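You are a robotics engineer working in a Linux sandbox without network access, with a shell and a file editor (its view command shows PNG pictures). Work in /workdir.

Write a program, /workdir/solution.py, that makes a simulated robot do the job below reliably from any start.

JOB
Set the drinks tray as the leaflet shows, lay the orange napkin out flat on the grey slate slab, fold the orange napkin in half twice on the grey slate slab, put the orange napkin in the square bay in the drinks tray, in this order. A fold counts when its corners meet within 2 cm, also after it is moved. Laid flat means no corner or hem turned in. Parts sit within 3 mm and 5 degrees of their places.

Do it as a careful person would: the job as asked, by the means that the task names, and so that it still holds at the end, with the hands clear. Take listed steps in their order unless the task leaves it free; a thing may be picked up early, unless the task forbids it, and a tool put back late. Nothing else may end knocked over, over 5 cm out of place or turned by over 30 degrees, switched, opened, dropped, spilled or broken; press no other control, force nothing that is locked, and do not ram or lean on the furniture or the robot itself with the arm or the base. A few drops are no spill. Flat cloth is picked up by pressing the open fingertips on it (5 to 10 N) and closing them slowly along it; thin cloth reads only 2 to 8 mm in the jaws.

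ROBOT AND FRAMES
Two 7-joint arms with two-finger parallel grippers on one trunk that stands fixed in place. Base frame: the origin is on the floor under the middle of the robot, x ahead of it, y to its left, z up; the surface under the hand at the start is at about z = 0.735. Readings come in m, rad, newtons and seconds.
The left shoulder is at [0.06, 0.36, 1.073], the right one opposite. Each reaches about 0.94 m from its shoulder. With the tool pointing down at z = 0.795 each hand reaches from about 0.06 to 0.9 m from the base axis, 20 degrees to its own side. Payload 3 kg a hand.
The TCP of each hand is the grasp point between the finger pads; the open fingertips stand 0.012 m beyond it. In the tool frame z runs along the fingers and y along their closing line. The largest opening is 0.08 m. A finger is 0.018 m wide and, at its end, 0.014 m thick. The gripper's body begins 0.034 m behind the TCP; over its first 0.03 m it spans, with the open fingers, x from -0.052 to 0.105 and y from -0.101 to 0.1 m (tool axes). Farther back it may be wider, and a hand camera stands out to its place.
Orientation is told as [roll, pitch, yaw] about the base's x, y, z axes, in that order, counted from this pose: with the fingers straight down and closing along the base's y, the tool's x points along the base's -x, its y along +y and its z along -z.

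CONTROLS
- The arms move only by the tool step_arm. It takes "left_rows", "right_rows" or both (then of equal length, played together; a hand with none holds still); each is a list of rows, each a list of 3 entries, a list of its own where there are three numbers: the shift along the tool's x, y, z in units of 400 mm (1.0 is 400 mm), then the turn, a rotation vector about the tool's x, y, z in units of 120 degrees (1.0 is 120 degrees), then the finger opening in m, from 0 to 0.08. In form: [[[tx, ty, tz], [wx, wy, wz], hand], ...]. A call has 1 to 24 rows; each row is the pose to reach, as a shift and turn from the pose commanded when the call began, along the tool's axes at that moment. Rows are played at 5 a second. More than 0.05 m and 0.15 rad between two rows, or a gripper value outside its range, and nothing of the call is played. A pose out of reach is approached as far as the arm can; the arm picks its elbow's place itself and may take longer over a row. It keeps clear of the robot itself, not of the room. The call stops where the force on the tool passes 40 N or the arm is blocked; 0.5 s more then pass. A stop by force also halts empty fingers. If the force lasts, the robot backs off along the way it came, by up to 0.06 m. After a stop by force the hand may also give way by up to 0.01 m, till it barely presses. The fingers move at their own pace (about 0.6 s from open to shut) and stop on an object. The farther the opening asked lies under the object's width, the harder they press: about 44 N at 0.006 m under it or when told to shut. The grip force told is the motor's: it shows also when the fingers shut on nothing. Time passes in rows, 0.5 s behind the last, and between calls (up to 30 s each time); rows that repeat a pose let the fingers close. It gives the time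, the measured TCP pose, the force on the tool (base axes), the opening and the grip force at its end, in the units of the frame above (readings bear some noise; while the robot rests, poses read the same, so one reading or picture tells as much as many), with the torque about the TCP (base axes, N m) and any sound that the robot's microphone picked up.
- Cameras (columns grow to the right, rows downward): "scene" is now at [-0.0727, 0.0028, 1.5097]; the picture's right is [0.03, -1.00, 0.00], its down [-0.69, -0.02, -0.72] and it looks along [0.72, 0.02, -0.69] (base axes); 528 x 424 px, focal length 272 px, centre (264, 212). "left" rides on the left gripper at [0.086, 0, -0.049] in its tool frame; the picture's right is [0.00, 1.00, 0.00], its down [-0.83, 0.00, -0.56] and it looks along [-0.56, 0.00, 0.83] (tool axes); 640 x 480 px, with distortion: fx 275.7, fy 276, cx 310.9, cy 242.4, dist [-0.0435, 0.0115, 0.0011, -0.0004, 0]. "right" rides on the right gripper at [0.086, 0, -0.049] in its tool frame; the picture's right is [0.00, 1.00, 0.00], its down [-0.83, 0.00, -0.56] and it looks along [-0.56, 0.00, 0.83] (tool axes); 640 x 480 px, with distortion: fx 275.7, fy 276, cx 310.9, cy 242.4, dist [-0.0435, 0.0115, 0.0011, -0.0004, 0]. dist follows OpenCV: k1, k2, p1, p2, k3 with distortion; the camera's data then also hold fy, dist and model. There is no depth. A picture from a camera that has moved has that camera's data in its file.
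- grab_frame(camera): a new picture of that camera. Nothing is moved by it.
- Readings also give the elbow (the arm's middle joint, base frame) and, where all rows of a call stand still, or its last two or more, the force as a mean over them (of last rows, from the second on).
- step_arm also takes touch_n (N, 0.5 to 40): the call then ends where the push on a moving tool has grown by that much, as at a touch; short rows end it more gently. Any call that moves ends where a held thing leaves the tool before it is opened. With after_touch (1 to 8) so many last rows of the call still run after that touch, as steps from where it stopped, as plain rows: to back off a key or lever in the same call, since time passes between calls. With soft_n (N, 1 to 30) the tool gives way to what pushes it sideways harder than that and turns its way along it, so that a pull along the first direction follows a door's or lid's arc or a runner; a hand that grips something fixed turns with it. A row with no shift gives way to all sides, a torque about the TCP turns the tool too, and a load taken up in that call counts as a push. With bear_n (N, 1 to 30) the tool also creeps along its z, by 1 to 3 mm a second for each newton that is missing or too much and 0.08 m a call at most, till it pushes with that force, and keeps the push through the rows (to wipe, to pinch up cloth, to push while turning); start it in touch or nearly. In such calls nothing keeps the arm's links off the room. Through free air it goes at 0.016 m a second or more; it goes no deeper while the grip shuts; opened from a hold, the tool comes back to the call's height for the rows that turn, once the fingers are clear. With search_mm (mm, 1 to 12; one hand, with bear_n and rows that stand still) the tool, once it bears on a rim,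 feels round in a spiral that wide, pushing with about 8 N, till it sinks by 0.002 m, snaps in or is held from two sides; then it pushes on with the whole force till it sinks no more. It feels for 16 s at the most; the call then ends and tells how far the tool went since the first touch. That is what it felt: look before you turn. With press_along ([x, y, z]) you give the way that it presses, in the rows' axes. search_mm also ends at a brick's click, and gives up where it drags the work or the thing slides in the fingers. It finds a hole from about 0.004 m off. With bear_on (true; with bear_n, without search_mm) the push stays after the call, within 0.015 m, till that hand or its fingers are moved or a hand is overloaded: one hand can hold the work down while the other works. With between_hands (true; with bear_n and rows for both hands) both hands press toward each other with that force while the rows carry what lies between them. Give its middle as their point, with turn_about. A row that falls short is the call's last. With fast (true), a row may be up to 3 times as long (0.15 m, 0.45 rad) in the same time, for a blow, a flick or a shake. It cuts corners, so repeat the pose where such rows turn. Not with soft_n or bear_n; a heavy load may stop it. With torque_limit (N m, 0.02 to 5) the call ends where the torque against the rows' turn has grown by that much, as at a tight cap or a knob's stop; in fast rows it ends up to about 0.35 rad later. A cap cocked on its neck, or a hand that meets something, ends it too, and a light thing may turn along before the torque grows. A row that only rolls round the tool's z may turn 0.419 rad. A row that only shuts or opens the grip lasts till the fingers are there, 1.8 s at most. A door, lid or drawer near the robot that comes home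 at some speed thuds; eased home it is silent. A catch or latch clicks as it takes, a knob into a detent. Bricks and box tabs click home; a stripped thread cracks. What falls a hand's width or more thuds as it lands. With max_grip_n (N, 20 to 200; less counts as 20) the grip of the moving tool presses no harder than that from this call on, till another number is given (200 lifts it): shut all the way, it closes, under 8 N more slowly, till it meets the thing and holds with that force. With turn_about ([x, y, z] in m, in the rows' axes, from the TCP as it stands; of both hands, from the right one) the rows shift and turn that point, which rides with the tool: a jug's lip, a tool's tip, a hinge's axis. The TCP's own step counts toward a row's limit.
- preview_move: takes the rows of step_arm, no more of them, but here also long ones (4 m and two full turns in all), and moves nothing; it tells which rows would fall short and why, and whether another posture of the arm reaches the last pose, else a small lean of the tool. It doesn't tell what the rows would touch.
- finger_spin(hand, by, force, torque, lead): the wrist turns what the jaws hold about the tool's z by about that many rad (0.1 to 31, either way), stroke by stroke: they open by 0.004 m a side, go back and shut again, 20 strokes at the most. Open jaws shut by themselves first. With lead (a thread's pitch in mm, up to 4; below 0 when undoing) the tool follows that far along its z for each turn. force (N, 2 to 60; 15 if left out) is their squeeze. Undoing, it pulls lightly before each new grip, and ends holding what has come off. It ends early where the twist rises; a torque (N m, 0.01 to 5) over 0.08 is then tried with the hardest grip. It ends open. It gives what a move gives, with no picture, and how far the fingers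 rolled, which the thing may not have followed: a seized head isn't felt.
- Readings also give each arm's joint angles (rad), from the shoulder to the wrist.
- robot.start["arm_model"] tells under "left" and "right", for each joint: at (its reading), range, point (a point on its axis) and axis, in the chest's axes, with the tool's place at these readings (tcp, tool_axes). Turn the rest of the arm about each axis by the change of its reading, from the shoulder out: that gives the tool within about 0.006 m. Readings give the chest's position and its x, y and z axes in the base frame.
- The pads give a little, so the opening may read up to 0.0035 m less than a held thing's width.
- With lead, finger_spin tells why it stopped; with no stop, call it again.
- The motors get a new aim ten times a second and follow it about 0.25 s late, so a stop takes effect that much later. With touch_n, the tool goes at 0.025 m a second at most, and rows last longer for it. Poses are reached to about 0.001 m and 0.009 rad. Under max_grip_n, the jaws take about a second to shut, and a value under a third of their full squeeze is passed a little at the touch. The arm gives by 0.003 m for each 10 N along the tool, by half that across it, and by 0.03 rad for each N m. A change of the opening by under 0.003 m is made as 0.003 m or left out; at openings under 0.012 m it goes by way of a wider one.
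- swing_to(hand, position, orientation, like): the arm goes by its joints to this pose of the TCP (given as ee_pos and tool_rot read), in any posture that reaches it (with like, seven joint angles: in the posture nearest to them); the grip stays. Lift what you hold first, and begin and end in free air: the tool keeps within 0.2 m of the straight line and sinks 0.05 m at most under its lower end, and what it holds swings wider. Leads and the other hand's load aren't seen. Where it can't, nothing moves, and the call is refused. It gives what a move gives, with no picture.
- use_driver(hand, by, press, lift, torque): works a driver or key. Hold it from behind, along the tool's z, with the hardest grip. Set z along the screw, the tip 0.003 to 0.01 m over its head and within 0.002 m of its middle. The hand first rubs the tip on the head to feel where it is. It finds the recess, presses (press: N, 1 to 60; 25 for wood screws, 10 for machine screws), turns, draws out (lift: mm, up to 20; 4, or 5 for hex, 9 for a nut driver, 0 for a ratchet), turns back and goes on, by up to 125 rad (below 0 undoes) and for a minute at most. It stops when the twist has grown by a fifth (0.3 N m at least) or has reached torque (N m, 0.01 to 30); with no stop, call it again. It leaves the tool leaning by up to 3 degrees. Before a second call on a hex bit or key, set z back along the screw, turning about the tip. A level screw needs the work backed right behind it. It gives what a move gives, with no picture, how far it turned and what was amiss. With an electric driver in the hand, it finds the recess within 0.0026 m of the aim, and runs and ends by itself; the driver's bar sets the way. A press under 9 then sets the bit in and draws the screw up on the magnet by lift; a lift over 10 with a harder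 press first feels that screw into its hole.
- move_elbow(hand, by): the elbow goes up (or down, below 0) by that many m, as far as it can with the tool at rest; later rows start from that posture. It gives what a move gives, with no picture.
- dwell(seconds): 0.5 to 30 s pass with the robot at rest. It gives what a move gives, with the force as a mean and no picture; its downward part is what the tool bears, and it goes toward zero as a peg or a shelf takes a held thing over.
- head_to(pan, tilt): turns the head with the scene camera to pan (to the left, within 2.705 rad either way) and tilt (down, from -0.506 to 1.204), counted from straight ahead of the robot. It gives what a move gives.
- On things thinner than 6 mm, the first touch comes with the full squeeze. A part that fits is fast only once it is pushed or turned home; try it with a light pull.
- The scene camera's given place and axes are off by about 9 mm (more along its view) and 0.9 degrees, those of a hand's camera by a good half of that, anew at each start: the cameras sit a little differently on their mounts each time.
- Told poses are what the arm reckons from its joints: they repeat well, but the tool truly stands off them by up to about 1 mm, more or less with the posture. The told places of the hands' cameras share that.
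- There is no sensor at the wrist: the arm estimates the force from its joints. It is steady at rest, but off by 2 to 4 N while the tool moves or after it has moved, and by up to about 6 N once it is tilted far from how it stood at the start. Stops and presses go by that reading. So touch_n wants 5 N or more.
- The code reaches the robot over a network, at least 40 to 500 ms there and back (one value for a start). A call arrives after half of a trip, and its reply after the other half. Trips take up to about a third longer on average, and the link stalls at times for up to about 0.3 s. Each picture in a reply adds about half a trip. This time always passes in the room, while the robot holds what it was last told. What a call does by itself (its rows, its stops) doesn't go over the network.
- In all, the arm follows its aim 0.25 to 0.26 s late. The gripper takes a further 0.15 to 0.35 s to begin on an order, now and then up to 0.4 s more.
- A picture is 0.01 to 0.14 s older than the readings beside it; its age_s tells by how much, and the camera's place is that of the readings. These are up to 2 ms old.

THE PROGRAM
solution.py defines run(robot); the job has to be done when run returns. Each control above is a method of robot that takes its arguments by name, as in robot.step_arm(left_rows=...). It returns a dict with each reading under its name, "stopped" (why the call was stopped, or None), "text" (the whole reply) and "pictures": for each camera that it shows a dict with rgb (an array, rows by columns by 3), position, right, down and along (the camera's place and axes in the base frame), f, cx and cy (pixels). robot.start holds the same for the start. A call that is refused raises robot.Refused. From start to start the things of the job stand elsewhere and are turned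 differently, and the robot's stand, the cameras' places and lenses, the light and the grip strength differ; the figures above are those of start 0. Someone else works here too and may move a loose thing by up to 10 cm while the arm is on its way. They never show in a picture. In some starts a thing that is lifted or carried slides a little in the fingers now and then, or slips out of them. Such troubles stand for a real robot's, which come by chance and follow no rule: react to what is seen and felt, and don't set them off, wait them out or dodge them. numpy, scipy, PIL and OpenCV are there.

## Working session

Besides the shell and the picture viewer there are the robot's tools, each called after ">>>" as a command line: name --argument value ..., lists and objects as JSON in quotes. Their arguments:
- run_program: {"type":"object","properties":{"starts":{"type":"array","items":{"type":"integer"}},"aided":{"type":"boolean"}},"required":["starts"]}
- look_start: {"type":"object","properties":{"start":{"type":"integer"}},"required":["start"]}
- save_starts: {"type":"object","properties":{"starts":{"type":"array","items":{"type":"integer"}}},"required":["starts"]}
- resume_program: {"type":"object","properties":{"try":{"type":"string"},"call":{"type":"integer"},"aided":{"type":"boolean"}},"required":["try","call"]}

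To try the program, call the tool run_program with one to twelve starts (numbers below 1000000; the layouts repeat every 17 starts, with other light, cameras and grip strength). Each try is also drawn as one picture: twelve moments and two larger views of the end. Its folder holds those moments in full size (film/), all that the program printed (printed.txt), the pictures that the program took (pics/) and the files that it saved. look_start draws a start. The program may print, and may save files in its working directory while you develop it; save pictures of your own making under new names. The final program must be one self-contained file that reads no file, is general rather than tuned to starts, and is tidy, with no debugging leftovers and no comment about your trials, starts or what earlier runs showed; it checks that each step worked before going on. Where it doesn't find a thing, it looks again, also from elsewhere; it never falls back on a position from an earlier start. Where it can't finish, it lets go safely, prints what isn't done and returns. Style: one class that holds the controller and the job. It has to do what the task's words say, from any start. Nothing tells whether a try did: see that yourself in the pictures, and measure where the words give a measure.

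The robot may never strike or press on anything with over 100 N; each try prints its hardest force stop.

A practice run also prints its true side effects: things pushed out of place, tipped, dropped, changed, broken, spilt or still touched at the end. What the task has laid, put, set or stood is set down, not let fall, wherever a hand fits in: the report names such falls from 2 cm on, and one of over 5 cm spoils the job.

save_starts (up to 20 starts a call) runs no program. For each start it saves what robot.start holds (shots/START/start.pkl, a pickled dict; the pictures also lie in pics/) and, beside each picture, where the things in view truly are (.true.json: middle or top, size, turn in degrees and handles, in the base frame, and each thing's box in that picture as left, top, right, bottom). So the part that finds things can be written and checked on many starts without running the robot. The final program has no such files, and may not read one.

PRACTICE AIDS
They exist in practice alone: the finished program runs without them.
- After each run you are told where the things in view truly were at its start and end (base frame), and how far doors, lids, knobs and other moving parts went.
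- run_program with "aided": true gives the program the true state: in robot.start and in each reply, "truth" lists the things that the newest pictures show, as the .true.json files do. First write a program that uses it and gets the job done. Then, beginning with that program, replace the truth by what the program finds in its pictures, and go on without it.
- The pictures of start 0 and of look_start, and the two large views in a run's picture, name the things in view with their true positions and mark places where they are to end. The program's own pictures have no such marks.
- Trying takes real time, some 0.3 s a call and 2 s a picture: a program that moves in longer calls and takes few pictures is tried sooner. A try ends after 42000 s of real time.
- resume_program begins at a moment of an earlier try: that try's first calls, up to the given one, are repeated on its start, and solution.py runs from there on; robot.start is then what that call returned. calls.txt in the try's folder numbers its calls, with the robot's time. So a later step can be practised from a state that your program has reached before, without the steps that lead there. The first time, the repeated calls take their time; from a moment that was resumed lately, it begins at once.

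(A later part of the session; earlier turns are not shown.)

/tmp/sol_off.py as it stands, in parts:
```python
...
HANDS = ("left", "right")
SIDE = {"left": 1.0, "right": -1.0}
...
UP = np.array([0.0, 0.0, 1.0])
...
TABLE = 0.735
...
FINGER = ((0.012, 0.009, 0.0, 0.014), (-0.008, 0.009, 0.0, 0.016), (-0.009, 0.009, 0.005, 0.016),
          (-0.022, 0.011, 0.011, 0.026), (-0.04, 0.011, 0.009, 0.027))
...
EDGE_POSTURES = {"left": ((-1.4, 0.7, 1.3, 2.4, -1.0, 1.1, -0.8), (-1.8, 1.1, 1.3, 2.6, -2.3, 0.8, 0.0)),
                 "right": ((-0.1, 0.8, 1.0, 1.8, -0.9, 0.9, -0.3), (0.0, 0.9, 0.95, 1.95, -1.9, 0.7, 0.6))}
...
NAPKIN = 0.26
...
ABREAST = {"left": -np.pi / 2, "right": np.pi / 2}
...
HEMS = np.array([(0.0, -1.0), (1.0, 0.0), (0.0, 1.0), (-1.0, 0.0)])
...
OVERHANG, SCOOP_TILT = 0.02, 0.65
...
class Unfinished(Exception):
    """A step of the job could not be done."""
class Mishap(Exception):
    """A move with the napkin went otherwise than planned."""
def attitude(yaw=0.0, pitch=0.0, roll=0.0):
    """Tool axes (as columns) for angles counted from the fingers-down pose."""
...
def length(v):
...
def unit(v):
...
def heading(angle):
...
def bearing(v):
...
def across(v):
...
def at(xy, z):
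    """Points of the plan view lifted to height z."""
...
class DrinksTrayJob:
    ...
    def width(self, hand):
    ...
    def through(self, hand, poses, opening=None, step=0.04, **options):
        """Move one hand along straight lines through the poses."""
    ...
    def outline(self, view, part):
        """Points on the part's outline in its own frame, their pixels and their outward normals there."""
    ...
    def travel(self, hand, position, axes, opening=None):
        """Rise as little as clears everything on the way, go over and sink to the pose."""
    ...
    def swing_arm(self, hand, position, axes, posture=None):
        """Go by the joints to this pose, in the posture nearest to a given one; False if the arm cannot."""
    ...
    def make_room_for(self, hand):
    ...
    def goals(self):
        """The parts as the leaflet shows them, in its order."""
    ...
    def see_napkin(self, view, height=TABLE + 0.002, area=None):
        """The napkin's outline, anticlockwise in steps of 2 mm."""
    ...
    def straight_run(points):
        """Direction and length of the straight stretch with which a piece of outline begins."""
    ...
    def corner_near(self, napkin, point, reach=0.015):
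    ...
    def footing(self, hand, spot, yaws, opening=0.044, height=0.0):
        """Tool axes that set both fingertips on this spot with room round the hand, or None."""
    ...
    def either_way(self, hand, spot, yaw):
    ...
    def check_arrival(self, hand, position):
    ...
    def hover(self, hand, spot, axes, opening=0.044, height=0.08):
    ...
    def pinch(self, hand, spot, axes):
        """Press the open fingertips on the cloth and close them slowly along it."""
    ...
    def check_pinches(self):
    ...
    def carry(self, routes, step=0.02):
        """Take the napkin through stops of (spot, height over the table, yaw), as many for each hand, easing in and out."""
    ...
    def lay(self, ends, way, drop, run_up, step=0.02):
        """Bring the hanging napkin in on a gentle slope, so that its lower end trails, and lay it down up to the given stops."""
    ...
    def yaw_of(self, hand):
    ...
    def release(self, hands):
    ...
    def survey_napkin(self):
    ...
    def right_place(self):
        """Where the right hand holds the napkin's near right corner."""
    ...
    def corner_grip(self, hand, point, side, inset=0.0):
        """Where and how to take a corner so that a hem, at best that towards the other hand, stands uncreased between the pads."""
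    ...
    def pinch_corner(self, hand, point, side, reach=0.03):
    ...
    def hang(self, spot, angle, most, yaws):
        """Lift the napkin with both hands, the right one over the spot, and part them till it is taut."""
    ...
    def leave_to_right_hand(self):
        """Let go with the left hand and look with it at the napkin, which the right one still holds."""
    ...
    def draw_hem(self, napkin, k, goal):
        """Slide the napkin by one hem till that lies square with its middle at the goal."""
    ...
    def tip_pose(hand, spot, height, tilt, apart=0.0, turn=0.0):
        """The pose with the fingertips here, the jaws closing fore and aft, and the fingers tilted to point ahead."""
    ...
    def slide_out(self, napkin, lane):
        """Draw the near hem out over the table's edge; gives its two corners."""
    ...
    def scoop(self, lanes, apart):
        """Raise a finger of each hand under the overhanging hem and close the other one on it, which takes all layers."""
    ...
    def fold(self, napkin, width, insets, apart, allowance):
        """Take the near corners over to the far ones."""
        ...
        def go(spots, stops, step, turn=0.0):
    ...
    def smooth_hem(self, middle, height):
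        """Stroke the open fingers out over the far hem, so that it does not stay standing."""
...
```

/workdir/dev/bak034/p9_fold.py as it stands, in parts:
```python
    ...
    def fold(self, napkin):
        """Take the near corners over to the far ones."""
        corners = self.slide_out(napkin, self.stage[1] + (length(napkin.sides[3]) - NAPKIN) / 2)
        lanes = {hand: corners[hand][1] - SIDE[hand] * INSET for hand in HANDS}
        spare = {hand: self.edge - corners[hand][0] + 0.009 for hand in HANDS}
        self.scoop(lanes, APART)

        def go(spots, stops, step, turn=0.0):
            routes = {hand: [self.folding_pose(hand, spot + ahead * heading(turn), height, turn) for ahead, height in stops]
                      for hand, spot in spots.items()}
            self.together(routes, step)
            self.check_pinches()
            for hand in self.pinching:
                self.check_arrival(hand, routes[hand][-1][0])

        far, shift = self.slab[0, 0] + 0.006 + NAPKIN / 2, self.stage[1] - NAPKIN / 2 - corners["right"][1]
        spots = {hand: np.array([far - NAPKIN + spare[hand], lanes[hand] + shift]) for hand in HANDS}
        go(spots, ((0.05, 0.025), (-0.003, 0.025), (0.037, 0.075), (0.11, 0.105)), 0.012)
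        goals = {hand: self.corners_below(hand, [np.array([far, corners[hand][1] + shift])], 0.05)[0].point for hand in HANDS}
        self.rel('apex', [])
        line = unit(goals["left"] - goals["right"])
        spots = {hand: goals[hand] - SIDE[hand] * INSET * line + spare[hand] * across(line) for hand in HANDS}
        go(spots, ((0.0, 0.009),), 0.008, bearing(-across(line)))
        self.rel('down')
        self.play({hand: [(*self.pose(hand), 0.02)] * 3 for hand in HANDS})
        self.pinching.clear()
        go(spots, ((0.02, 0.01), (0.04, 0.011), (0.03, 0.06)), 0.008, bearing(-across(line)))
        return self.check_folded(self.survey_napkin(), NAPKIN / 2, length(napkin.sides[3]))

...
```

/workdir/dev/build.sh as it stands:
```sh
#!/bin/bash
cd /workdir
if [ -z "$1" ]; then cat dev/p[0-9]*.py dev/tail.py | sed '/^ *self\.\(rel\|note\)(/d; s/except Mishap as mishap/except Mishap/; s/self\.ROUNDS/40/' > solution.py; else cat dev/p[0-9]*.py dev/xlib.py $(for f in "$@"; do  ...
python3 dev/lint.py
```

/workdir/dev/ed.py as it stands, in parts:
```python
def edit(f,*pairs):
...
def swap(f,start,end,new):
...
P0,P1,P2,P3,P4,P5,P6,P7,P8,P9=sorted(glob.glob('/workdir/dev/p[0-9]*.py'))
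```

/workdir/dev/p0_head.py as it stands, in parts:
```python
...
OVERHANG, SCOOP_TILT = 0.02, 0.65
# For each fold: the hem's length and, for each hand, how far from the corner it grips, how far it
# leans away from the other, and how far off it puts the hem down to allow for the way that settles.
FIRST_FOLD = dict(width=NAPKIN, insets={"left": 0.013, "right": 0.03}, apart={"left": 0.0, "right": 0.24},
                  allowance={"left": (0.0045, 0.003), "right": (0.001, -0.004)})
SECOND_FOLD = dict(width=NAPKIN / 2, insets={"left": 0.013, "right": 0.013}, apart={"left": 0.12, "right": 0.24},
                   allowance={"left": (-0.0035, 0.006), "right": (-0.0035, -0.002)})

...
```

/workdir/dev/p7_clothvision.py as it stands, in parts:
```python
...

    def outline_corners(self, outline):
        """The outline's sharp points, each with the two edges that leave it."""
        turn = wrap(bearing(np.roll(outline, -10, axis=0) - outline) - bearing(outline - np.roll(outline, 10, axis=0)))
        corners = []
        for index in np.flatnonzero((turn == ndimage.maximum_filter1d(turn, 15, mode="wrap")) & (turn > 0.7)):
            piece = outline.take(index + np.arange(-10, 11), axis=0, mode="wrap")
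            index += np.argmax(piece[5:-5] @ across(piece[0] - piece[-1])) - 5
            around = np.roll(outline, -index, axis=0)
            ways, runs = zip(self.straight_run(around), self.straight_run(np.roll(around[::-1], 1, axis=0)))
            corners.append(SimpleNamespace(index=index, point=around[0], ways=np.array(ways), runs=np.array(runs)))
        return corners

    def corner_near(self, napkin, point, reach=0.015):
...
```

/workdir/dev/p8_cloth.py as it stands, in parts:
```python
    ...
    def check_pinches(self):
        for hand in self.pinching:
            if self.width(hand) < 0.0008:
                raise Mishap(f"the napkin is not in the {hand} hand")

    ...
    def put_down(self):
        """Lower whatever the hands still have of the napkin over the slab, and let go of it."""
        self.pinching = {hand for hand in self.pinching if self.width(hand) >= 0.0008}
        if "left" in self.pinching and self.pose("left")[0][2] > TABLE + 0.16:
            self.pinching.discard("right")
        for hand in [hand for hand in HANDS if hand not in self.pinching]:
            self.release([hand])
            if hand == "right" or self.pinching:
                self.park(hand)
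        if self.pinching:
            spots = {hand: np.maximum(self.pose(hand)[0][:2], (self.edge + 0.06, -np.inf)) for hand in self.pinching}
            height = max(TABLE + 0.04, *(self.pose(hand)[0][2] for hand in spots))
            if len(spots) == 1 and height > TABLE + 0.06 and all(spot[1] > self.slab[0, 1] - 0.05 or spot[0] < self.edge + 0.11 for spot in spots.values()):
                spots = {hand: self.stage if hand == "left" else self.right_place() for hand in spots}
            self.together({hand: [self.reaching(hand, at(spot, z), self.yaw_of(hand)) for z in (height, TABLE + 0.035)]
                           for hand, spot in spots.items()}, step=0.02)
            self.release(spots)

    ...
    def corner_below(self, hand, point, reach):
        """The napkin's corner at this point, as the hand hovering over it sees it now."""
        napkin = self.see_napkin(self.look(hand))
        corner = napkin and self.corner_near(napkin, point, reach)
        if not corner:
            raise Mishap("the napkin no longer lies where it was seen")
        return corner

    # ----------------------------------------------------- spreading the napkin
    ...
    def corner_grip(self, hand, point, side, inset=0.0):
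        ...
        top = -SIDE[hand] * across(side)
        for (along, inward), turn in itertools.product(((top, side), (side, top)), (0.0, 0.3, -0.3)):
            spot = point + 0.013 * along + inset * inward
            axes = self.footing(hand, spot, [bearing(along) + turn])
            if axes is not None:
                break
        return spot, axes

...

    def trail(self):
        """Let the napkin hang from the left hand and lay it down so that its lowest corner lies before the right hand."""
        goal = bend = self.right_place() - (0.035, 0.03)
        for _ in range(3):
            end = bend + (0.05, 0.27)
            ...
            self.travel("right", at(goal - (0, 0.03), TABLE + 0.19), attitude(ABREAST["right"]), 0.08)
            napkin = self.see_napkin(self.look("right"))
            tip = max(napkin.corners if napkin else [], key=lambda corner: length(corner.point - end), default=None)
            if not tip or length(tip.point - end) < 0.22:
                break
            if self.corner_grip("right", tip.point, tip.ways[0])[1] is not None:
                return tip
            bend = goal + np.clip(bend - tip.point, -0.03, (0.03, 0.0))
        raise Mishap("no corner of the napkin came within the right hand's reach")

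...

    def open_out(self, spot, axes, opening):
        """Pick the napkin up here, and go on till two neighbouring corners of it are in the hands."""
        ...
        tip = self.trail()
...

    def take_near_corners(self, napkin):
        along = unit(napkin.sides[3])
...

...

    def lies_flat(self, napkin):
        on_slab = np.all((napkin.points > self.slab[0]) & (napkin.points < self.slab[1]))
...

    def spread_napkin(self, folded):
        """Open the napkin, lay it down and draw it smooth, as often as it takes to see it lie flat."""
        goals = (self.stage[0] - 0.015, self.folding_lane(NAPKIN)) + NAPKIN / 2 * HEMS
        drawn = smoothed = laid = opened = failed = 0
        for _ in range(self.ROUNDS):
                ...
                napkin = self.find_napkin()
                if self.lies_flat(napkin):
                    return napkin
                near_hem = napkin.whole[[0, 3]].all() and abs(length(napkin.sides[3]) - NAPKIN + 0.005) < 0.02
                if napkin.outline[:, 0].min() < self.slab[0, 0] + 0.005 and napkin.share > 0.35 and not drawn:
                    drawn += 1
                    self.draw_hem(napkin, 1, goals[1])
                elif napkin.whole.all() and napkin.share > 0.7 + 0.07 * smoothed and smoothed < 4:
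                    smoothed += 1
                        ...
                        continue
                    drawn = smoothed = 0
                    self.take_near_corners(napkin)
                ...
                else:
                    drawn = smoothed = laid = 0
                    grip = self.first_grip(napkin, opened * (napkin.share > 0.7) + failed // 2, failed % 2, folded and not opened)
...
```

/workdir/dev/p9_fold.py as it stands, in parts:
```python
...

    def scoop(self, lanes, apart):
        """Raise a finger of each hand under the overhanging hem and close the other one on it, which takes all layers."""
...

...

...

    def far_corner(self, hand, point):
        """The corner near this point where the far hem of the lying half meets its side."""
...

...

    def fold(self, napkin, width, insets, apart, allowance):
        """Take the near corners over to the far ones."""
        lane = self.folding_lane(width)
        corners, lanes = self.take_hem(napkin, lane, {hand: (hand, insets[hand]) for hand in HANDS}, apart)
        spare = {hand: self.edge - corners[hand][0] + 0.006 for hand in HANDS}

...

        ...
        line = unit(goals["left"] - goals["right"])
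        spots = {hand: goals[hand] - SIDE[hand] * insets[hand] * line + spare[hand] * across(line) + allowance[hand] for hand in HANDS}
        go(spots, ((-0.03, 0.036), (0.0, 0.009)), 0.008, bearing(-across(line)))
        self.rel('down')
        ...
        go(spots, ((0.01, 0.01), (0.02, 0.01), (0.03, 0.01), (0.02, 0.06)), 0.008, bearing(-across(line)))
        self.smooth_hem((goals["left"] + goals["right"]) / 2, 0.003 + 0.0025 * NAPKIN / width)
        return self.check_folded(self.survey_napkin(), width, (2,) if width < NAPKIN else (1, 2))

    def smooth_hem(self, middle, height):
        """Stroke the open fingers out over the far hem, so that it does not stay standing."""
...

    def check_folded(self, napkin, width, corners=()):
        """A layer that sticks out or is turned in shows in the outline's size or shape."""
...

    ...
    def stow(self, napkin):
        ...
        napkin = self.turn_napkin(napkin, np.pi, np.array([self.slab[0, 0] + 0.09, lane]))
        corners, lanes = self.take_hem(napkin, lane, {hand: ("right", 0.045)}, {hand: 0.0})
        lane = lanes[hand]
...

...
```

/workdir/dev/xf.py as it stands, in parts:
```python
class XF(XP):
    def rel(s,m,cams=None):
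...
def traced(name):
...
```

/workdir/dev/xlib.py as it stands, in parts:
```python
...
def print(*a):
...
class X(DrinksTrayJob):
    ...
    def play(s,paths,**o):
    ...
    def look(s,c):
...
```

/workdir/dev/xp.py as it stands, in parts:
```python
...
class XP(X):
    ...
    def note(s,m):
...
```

```bash
cd /workdir && mkdir -p dev/bak040 && cp dev/p[0-9]*.py dev/bak040/ && cat dev/ed.py && cat > /tmp/e.py <<'E'
exec(open('/workdir/dev/ed.py').read())
edit(P0,('''FIRST_FOLD = dict(width=NAPKIN, insets={"left": 0.013, "right": 0.03}, apart={"left": 0.0, "right": 0.24},
                  allowance={"left": (0.0045, 0.003), "right": (0.001, -0.004)})
SECOND_FOLD = dict(width=NAPKIN / 2, insets={"left": 0.013, "right": 0.013}, apart={"left": 0.12, "right": 0.24},
                   allowance={"left": (-0.0035, 0.006), "right": (-0.0035, -0.002)})''',
'''FIRST_FOLD = dict(width=NAPKIN, strokes={"left": 0.03, "right": 0.03}, apart={"left": 0.0, "right": 0.24},
                  allowance={"left": (0.002, 0.003), "right": (0.001, -0.004)})
SECOND_FOLD = dict(width=NAPKIN / 2, strokes={"left": 0.025, "right": 0.0}, apart={"left": 0.12, "right": 0.24},
                   allowance={"left": (-0.006, 0.005), "right": (-0.006, -0.002)})'''),
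('''how far from the corner it grips, how far it
# leans''','''how far it strokes out to its corner, how far it
# leans'''),
('''# For each fold:''','''# How far from a corner the fingers take the hem, and what the jaws read at least with cloth in them.
INSET, THINNEST = 0.014, 0.0004
# For each fold:'''))
edit(P7,('''            index += np.argmax(piece[5:-5] @ across(piece[0] - piece[-1])) - 5
            around = np.roll(outline, -index, axis=0)
            ways, runs = zip(self.straight_run(around), self.straight_run(np.roll(around[::-1], 1, axis=0)))
            corners.append(SimpleNamespace(index=index, point=around[0], ways=np.array(ways), runs=np.array(runs)))
        return corners
''','''            corners.append(self.corner_at(outline, index + np.argmax(piece[5:-5] @ across(piece[0] - piece[-1])) - 5))
        return corners
'''),
('''    def outline_corners(self, outline):
        """The outline's sharp points, each with the two edges that leave it."""
''','''    def corner_at(self, outline, index):
        """A point of the outline with the two edges that leave it."""
        around = np.roll(outline, -index, axis=0)
        ways, runs = zip(self.straight_run(around), self.straight_run(np.roll(around[::-1], 1, axis=0)))
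        return SimpleNamespace(index=index, point=around[0], ways=np.array(ways), runs=np.array(runs))

    def outline_corners(self, outline):
        """The outline's sharp points."""
'''))
edit(P8,('''self.width(hand) < 0.0008''','''self.width(hand) < THINNEST'''),('''self.width(hand) >= 0.0008''','''self.width(hand) >= THINNEST'''),
('''        corner = napkin and self.corner_near(napkin, point, reach)
        if not corner:
            raise Mishap("the napkin no longer lies where it was seen")
        return corner
''','''        if not napkin or length(napkin.outline - point).min() > reach:
            raise Mishap("the napkin no longer lies where it was seen")
        return self.corner_near(napkin, point, reach) or self.corner_at(napkin.outline, length(napkin.outline - point).argmin())
'''),
('''        goal = bend = self.right_place() - (0.035, 0.03)
        for _ in range(3):''','''        goal = bend = self.right_place() - (0.035, 0.03)
        for _ in range(4):'''),
('''            if not tip or length(tip.point - end) < 0.22:
                break
            if self.corner_grip("right", tip.point, tip.ways[0])[1] is not None:
                return tip
            bend = goal + np.clip(bend - tip.point, -0.03, (0.03, 0.0))
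''','''            if length(tip.point - end) < 0.22:
                self.release(["left"])
                self.make_room_for("left")
                self.pinch_corner("left", tip.point, tip.ways[1])
            elif self.corner_grip("right", tip.point, tip.ways[0])[1] is None:
                bend = goal + np.clip(bend - tip.point, -0.03, (0.03, 0.0))
            else:
                return tip
'''),
('''            napkin = self.see_napkin(self.look("right"))
            tip = max(napkin.corners if napkin else [], key=lambda corner: length(corner.point - end), default=None)
''','''            tip = self.outermost(self.see_napkin(self.look("right")), lambda points: length(points - end))
'''),
('''    def trail(self):''','''    def outermost(self, napkin, measure):
        """The corner that lies farthest out by this measure, be it a blunt one."""
        if not napkin:
            raise Mishap("the napkin is not where it was laid")
        reach = measure(napkin.outline)
        reach[[corner.index % len(reach) for corner in napkin.corners]] += 0.025
        return self.corner_at(napkin.outline, reach.argmax())

    def trail(self):'''),
('''            spot = point + 0.013 * along + inset * inward
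            axes = self.footing(hand, spot, [bearing(along) + turn])''','''            spot = point + INSET * along + inset * inward
            axes = self.footing(hand, spot, [bearing(along) + turn])'''))
swap(P8,'    def open_out(self','    def take_near_corners','''    def take_next_corner(self):
        """Lay the napkin down aslant and take the corner that trails with the left hand; tells whether that is next to the right hand's."""
        place, yaws = self.right_place(), {"left": self.yaw_of("left"), "right": ABREAST["right"]}
        span = self.hang(place + (-0.07, 0.04), 1.0, 0.34, yaws)
        slant = min(np.clip(np.arccos(min(NAPKIN / (span + 0.035), 1.0)), 0.4, 0.75) + 0.2,
                    np.arcsin(min((self.slab[1, 1] - 0.065 - place[1]) / span, 1.0)))
        self.lay({"left": (place + span * heading(slant), 0.03, yaws["left"]), "right": (place, 0.035, yaws["right"])},
                 heading(slant + 0.15 - np.pi / 2), 0.19, 0.06)
        corner = self.outermost(self.leave_to_right_hand(), lambda points: points @ heading(slant + 1.75) - (length(points - place) < 0.14))
        apart = place - corner.point
        if length(apart) < 0.175:
            self.release(["right"])
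            self.make_room_for("left")
        else:
            self.carry({"right": [(corner.point + max(length(apart), 0.2) * unit(apart), 0.03, bearing(-apart))]})
        self.pinch_corner("left", corner.point, corner.ways[1], 0.05)
        return 0.175 <= length(apart) < 0.31

    def open_out(self, spot, axes, opening):
        """Pick the napkin up here, and go from corner to corner till two neighbouring ones are in the hands."""
        self.hover("left", spot, axes, opening)
        self.pinch("left", spot, axes)
        for _ in range(4):
            if "right" not in self.pinching:
                tip = self.trail()
                self.pinch_corner("right", tip.point, tip.ways[0])
            if self.take_next_corner():
                return
        raise Mishap("no two neighbouring corners of the napkin came to light")

''')
swap(P8,'    def lies_flat(self','    def spread_napkin','''    def stroke(self, spot, way, stops, opening):
        """Pass the left fingertips over the cloth through stops of (distance from the spot along this way, height)."""
        axes = self.footing("left", spot + stops[-1][0] * way, self.either_way("left", spot, bearing(way)), opening)
        if axes is not None:
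            self.make_room_for("left")
            self.hover("left", spot + stops[0][0] * way, axes, opening, 0.06)
            lowest = TABLE + np.abs(axes[2, [2, 0]]) @ FINGER[0][:2]
            self.through("left", [(at(spot + ahead * way, lowest + up), axes) for ahead, up in stops], step=0.008)

    def wipe_corners(self, napkin):
        """Stroke outwards over the corners that do not show whole, and press them flat."""
        frame = cv2.boxPoints(cv2.minAreaRect(napkin.outline.astype(np.float32))).astype(float)
        for point in napkin.points[~napkin.whole]:
            corner = frame[length(frame - point).argmin()]
            stops = (-0.09, 0.016), (-0.08, 0.005), (-0.02, 0.004), *[(-0.011, 0.001)] * 5, (-0.005, 0.04)
            self.stroke(corner, unit(corner - frame.mean(axis=0)), stops, 0.004)

    def lies_flat(self, napkin):
        on_slab = np.all((napkin.points > self.slab[0]) & (napkin.points < self.slab[1]))
        shortfall = NAPKIN - length(napkin.sides).min() + 0.008 * np.sum(~napkin.whole)
        return on_slab and napkin.share > 0.985 and shortfall < 0.012

''')
edit(P8,('''        drawn = smoothed = laid = opened = failed = 0''','''        drawn = wiped = smoothed = laid = opened = failed = 0'''),
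('''                if self.lies_flat(napkin):
                    return napkin
''','''                if self.lies_flat(napkin) and (wiped or napkin.whole.all()):
                    return napkin
'''),
('''                if napkin.outline[:, 0].min() < self.slab[0, 0] + 0.005 and napkin.share > 0.35 and not drawn:
                    drawn += 1
                    self.draw_hem(napkin, 1, goals[1])
''','''                if napkin.outline[:, 0].min() < self.edge + (0.035 if napkin.share > 0.85 else 0.008) and napkin.share > 0.35 and not drawn:
                    drawn += 1
                    self.draw_hem(napkin, 1, goals[1])
                elif not napkin.whole.all() and napkin.share > 0.88 and not wiped:
                    wiped += 1
                    self.wipe_corners(napkin)
'''),
('''                    drawn = smoothed = 0''','''                    drawn = wiped = smoothed = 0'''),
('''                    drawn = smoothed = laid = 0''','''                    drawn = wiped = smoothed = laid = 0'''))
swap(P9,'    def scoop(self','    def far_corner','''    def scoop(self, lanes, strokes, apart):
        """Raise a finger of each hand under the overhanging hem, stroke that out to the side and close on it, which takes all layers."""
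        def pose(hand, back, height, aside, opening=0.08):
            ahead, up = (-back, height) + opening / 2 * heading(SCOOP_TILT) + FINGER[0][1] * apart[hand] * across(heading(SCOOP_TILT))
            return self.tip_pose(hand, (self.edge + ahead, lanes[hand] + SIDE[hand] * aside), up, SCOOP_TILT, apart[hand])

        self.make_room_for(next(iter(lanes)))
        for hand in lanes:
            position, axes = pose(hand, 0.05, 0.13, 0.05)
            upright = position + 0.06 * UP, attitude(ABREAST[hand])
            if not self.swing_arm(hand, *upright, EDGE_POSTURES[hand][0]):
                self.travel(hand, *upright)
                self.swing_arm(hand, *upright, EDGE_POSTURES[hand][0])
            self.swing_arm(hand, position, axes, EDGE_POSTURES[hand][1])
            self.through(hand, [pose(hand, 0.045, height, 0.05) for height in (0.06, -0.027)], 0.08, 0.025)
        for hand in lanes:
            inside = -strokes[hand]
            for stops, step in ((((0.045, -0.027),), 0.02), (((0.002, -0.027), (0.002, -0.027), (0.002, 0.004)), 0.006)):
                self.through(hand, [pose(hand, *stop, inside) for stop in stops], step=step)
                self.check_arrival(hand, pose(hand, *stops[-1], inside)[0])
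            closing = [(*pose(hand, 0.002, 0.005, inside, w), max(w - 0.004, 0.008)) for w in np.linspace(0.08, 0.008, 19)]
            stroking = [(*pose(hand, 0.002, 0.005, aside, 0.008), 0.008) for aside in np.arange(inside, 0.001, 0.005)]
            self.play({hand: closing}, max_grip_n=20)
            self.play({hand: stroking + [(*pose(hand, 0.002, 0.005, 0.0, w), 0.0) for w in (0.008, 0.004, 0.0, 0.0, 0.0)]})
            self.pinching.add(hand)
        self.rel('shut')
        self.check_pinches()

    def take_hem(self, napkin, lane, insets, strokes, apart):
        """Get the near hem into the hands, each so far in from the corner named for it; gives the corners and the hands' lanes."""
        depth = length(napkin.sides[0])
        for _ in range(3):
            try:
                corners = self.slide_out(napkin, lane)
                lanes = {hand: corners[side][1] - SIDE[side] * inset for hand, (side, inset) in insets.items()}
                self.scoop(lanes, strokes, apart)
                return corners, lanes
            except Mishap as mishap:
                self.note(mishap)
                self.release(insets)
                self.draw_hem(self.survey_napkin(), 1, np.array([self.slab[0, 0] + 0.015 + depth, lane]))
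                napkin = self.survey_napkin()
                if abs(length(napkin.sides[[0, 2]]) - depth).max() > 0.012:
                    break
        raise Mishap("the hands do not get hold of the napkin's hem")

''')
edit(P9,('def fold(self, napkin, width, insets, apart, allowance)','def fold(self, napkin, width, strokes, apart, allowance)'),
('{hand: (hand, insets[hand]) for hand in HANDS}, apart)','{hand: (hand, INSET) for hand in HANDS}, strokes, apart)'),
('SIDE[hand] * insets[hand] * line','SIDE[hand] * INSET * line'),
('go(spots, ((-0.03, 0.036), (0.0, 0.009)), 0.008,','go(spots, ((-0.062, 0.08), (-0.026, 0.048), (-0.008, 0.026), (0.0, 0.009)), 0.008,'),
('{hand: ("right", 0.045)}, {hand: 0.0})','{hand: ("right", 0.045)}, {hand: 0.0}, {hand: 0.0})'),
('''        self.smooth_hem((goals["left"] + goals["right"]) / 2, 0.003 + 0.0025 * NAPKIN / width)
''','''        layers = 0.003 + 0.0025 * NAPKIN / width
        self.stroke((goals["left"] + goals["right"]) / 2, HEMS[1], ((-0.045, 0.016), (-0.022, 0.014), *[(-0.005, layers)] * 2, (0.0, 0.04)), 0.07)
'''))
swap(P9,'    def smooth_hem','    def check_folded','')
E
python3 /tmp/e.py; git -C /workdir status 2>/dev/null | head -1; cat dev/smoke.sh dev/lq.py; sed -n 1,60p dev/xlib.py | cut -c1-260
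```

```text
def edit(f,*pairs):
    s=open(f).read()
    for a,b in pairs:
        assert s.count(a)==1,(f,a,s.count(a)); s=s.replace(a,b)
    open(f,'w').write(s)
def swap(f,start,end,new):
    s=open(f).read(); a=s.index(start); b=s.index(end,a) if end else len(s); open(f,'w').write(s[:a]+new+s[b:])
import glob
P0,P1,P2,P3,P4,P5,P6,P7,P8,P9=sorted(glob.glob('/workdir/dev/p[0-9]*.py'))
#!/bin/bash
cd /workdir
H=0 SEE=1 FLAT=1 PATCH='J=DrinksTrayJob; J.check_folded=lambda s,n,w,*k:n; J.slide_out=lambda s,n,l:{"right":np.array([.497,.2]),"left":np.array([.497,.46])}; tn=J.turn_napkin; J.turn_napkin=lambda s,n,t,g:n; fc=J.far_corner; J.far_corner=lambda s,h,p:p' timeout 500 python3 dev/mock.py runs/020_start36/243top.pkl | tail -2; grep -A12 CRASH /tmp/mock/log.txt | head -30; grep MISHAP /tmp/mock/log.txt | cut -c1-120 | sed 's/\] .*//' | sort | uniq -c
H=0 SEE=1 PATCH='XF.ROUNDS=3' timeout 500 python3 dev/mock.py runs/020_start36/{235,242,243}top.pkl | tail -1; grep -A12 CRASH /tmp/mock/log.txt | head -30; grep MISHAP /tmp/mock/log.txt | cut -c1-120 | sed 's/\] .*//' | sort | uniq -c
# one-line cloth log
import sys,re,subprocess,glob
for r in sorted(sum((glob.glob(f'/workdir/runs/{a}*') for a in sys.argv[1:]),[]),key=lambda r:(r[:-9],int(r.split('start')[1]))):
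    t=subprocess.run(['python3','/workdir/dev/lp.py',r.split('/')[-1]],capture_output=True,text=True).stdout
    t=re.sub(r'INIT \[.*?\] \[.*?\] ([\d]+)\.\d',r' t\1',t)
    def g(m):
        v=list(map(int,m.group(1).split())); return '' if v[0]>150 else f'<{v[0]},{v[1]}>' if v[2]>100 else f'<{v[5]}>'
    t=re.sub(r'\[([\d ]+)\]',g,t); t=re.sub(r'\n(\d+):0\.',r'|\1:.',t); t=t.replace('DRAW','D').replace('LAY_','').replace('TURN','T').replace(' 1111','').replace('0.','.')
    print(re.sub(' +',' ',t.strip().replace('== ','').replace('_start','/')).replace(' |','|'))

import pickle, time, builtins
def print(*a):
    with open('log.txt','a') as f: builtins.print(*a,file=f)
np.set_printoptions(precision=4,suppress=True,linewidth=200)
class X(DrinksTrayJob):
    t0=time.time(); n=0
    def log(s,m,h='left'):
        print(m,s.state['time_s'],round(time.time()-s.t0,1),s.state[h+'_ee_pos'],s.state[h+'_tool_rot'],s.state[h+'_ft_force'],s.state[h+'_width'],s.state[h+'_grasp_force'],(s.state['stopped'] or '')[:70],[l for l in s.state['text'].split('\n') if 'reach' in l
    def snap(s,c,name=''):
        rep=s.robot.grab_frame(camera=c)
        s.n+=1
        pickle.dump(dict(mount=s.mount,white=s.white,tray=s.tray,parts=s.parts,held=s.held,pic=rep['pictures'][c],cam=c,truth=rep.get('truth'),st={k:v for k,v in s.state.items() if k not in('pictures',)}),open(f'{s.n:03d}{name}.pkl','wb'))
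        if 'truth' in rep: s.state['truth']=rep['truth']
        return rep
    def nap(s):
        return [t for t in s.state['truth'] if 'napkin' in t['name']][0]
    def corners(s): return np.array(s.nap()['own_corners'])
    def yawto(s,h,p,yaw,pitch=0,opening=None,step=0.04):
        p0,R=s.pose(h); e=Rotation.from_matrix(R@FINGERS_DOWN).as_euler('xyz')
        mid=lambda q: bearing(q-s.shoulder[h])-SIDE[h]*0.785
        p=np.array(p,float)
        y0=mid(p0)+wrap(e[2]-mid(p0)); y1=mid(p)+wrap(yaw-mid(p))
        return s.through(h,[(p0+(p-p0)*k,attitude(y0+(y1-y0)*k,e[1]+(pitch-e[1])*k,e[0]*(1-k))) for k in (1/3,2/3,1)],opening,step)
    def xpinch(s,h,xy,yaw,pitch=0,w=0.04,force=7,z0=0.765):
        s.yawto(h,at(xy,0.82),yaw,pitch,w); s.move(h,at(xy,z0))
        s.move(h,at(xy,0.735),step=0.005,touch_n=6); s.log('touch',h)
        s.fingers(h,[w,w]+list(np.arange(w-0.005,0.004,-0.005))+[0,0],bear_n=force)
        s.fingers(h,[0]); s.log('pinch',h)
    def play(s,paths,**o):
        r=super().play(paths,**o); s.left_to_go={h:np.round((s.pose(h)[0]-p[-1][0])*1e3,1) for h,p in paths.items()}
        if r or 'search_mm' in o or 'reach' in s.state['text'] or 'other arm' in s.state['text'] or 'sound' in s.state['text']:
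            for h in paths: s.log(f'  !{h} {s.left_to_go[h]}',h)
        return r
    tag=''
    def look(s,c):
        return s.view_of(c,s.snap(c,s.tag)['pictures'][c])
    NAMES={'decanter':'decanter','stopper':'glass stopper','pot':'olive pot','lid':'pot lid','glass':'liqueur glass','ring':'stopper ring'}
    def err(s,p):
        T=[t for t in s.state.get('truth') or [] if t['name'].endswith(s.NAMES[p.kind])]
        if not T: return None
        c=p.foot+p.axis*PROFILES[p.kind][-1,1]/2
        return np.round(min((c-t['centre'] for t in T),key=length)*1e3,1)
    def survey(s):
        s.tag='sv'; super().survey(); print('SURVEY',s.state['time_s'],s.tray,' '.join(f"{p.kind[:3]}({p.foot[0]:.2f},{p.foot[1]:.2f}){getattr(p,'vote',0)*getattr(p,'quality',0):.2f}" for p in s.parts))
    def plan_step(s,c,g):
        p=super().plan_step(c,g); print('PLAN',g.kind,p.hand,f'cost {p.cost:.1f}',np.round(np.degrees([p.pitch,p.take,p.put])),p.part.foot,p.goal.foot,'' if p.goal is g else f'RELAY {p.goal.axis}',s.state['time_s']); return p
    def take(s,p):
        s.tag='t'+p.part.kind; r=super().take(p); s.log(f' take {r}',p.hand); return r
    def put(s,p):
        s.tag='p'+p.part.kind; r=super().put(p); s.log(f' put {r} {s.err(p.goal)}',p.hand); return r
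    def fit_part(s,views,part,*a,**k):
        r=super().fit_part(views,part,*a,**k)
        if s.tag!='sv': print('   fit',s.n,r.kind,np.round((r.foot-part.foot)*1e3,1),np.round(np.degrees(r.axis-part.axis),1),f'q {r.quality:.2f} err',s.err(r))
        return r
    def fit_tray(s,*a,**k):
        t=s.tray; r=super().fit_tray(*a,**k); print('   tray',s.n,np.round((s.tray-t)*1e3,1),np.round(r,2)); return r
    def fit_tumbled(s,v,k,c):
        t=time.time(); r=super().fit_tumbled(v,k,c); T=[t for t in s.state.get('truth') or [] if t['name'].endswith(s.NAMES[k])]
        T=min(T,key=lambda t:length(t['centre']-c),default={})
```

```bash
cd /workdir && cat > /tmp/e.py <<'E'
exec(open('/workdir/dev/ed.py').read())
edit(P9,('''            self.play({hand: stroking + [(*pose(hand, 0.002, 0.005, 0.0, w), 0.0) for w in (0.008, 0.004, 0.0, 0.0, 0.0)]})
''','''            self.play({hand: stroking + [(*pose(hand, 0.002, 0.005, 0.0, w), 0.0) for w in (0.008, 0.004, 0.0)]})
            self.play({hand: [(*pose(hand, 0.002, 0.005, 0.0, 0.0), 0.0)]})
'''))
E
python3 /tmp/e.py; cat dev/lp.py | cut -c1-220
cat >> dev/xf.py <<'E'
traced('wipe_corners')
def outermost(s,n,m):
    c=XP.outermost(s,n,m); d=length(c.point-s.pose('left' if 'left' in s.pinching else 'right')[0][:2])
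    try: e='~%d'%(1e3*length(s.corners()[:,:2]-c.point).min())
    except Exception: e=''
    print('OUT','t' if 'left' in s.pinching else 'c','%d'%(1e3*d)+e); return c
XF.outermost=outermost
E
cat > dev/x19.py <<'E'
class XT(XF):
    def stow(s,n):
        if not hasattr(s,'forced'):
            s.forced=1; raise Mishap('forced redo')
        return super().stow(n)
    def first_grip(s,n,c,t,folded):
        if folded and getattr(s,'forced',0)==1 and int(s.robot.start['left_ee_pos'][0]*1e4)%3:
            s.forced=2; return n.centre,s.footing('left',n.centre,[-.8]),0.044
        return super().first_grip(n,c,t,folded)
    def survey_napkin(s):
        s.t1=getattr(s,'t1',s.state['time_s'])
        if s.state['time_s']-s.t1>1700: raise Unfinished('time')
        return super().survey_napkin()
@guarded
def run(robot):
    XT(robot).run(); print('END')
E
```

```text
import sys,re
for r in sys.argv[1:]:
    print('\n==',r,end=''); on=False
    for l in open(f'/workdir/runs/{r}/log.txt'):
        on|=l.startswith('INIT') or l.startswith('CRASH')
        w=l.split()
        if not on or not w: continue
        if w[0]=='SHOT':
            if w[2]=='top': print(f'\n{w[1]}:{w[5] if "open" in l else ""}',end=' ')
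        elif w[0]=='NAP': print(''.join(re.findall(r'\[.*?\]',l)[0][1:-1].split()),end=' ')
        elif w[0]=='pinch': print('p%.1f'%(1e3*float(re.findall(r'\] ([\d.]+) ([\d.]+) ',l)[-1][0])),end=' ')
        elif w[0]=='DO': print(w[1][:4].upper(),end=' ')
        elif w[0] in('REL','NOTE') or w[0]=='SWING' and w[2]=='True': pass
        elif w[0]=='C': print(l[l.index('gaps')+4:].strip(),end=' ')
        elif w[0]=='SPAN': print('S'+w[1][2:],end=' ')
        elif w[0]=='MISHAP': f=re.findall(r"'(\w+)'",l); print('MIS',*[h for h in('left','right') if h in l],'>'.join(x for x in f if x not in('spread_napkin','open_out','f')).replace('check_',''),end=' ')
        elif w[0][0]=='!':
            if 'changed by as' not in l: print(w[0][:2]+('(lost)' if 'held thing' in l else '(arm)' if 'other arm' in l else '(reach)' if 'reach' in l else '(force)' if 'force' in l else '(?)'),end=' ')
        else: print(re.sub(r'(\.\d{3})\d+',r'\1',l.strip())[:150],end=' ')
print()
```

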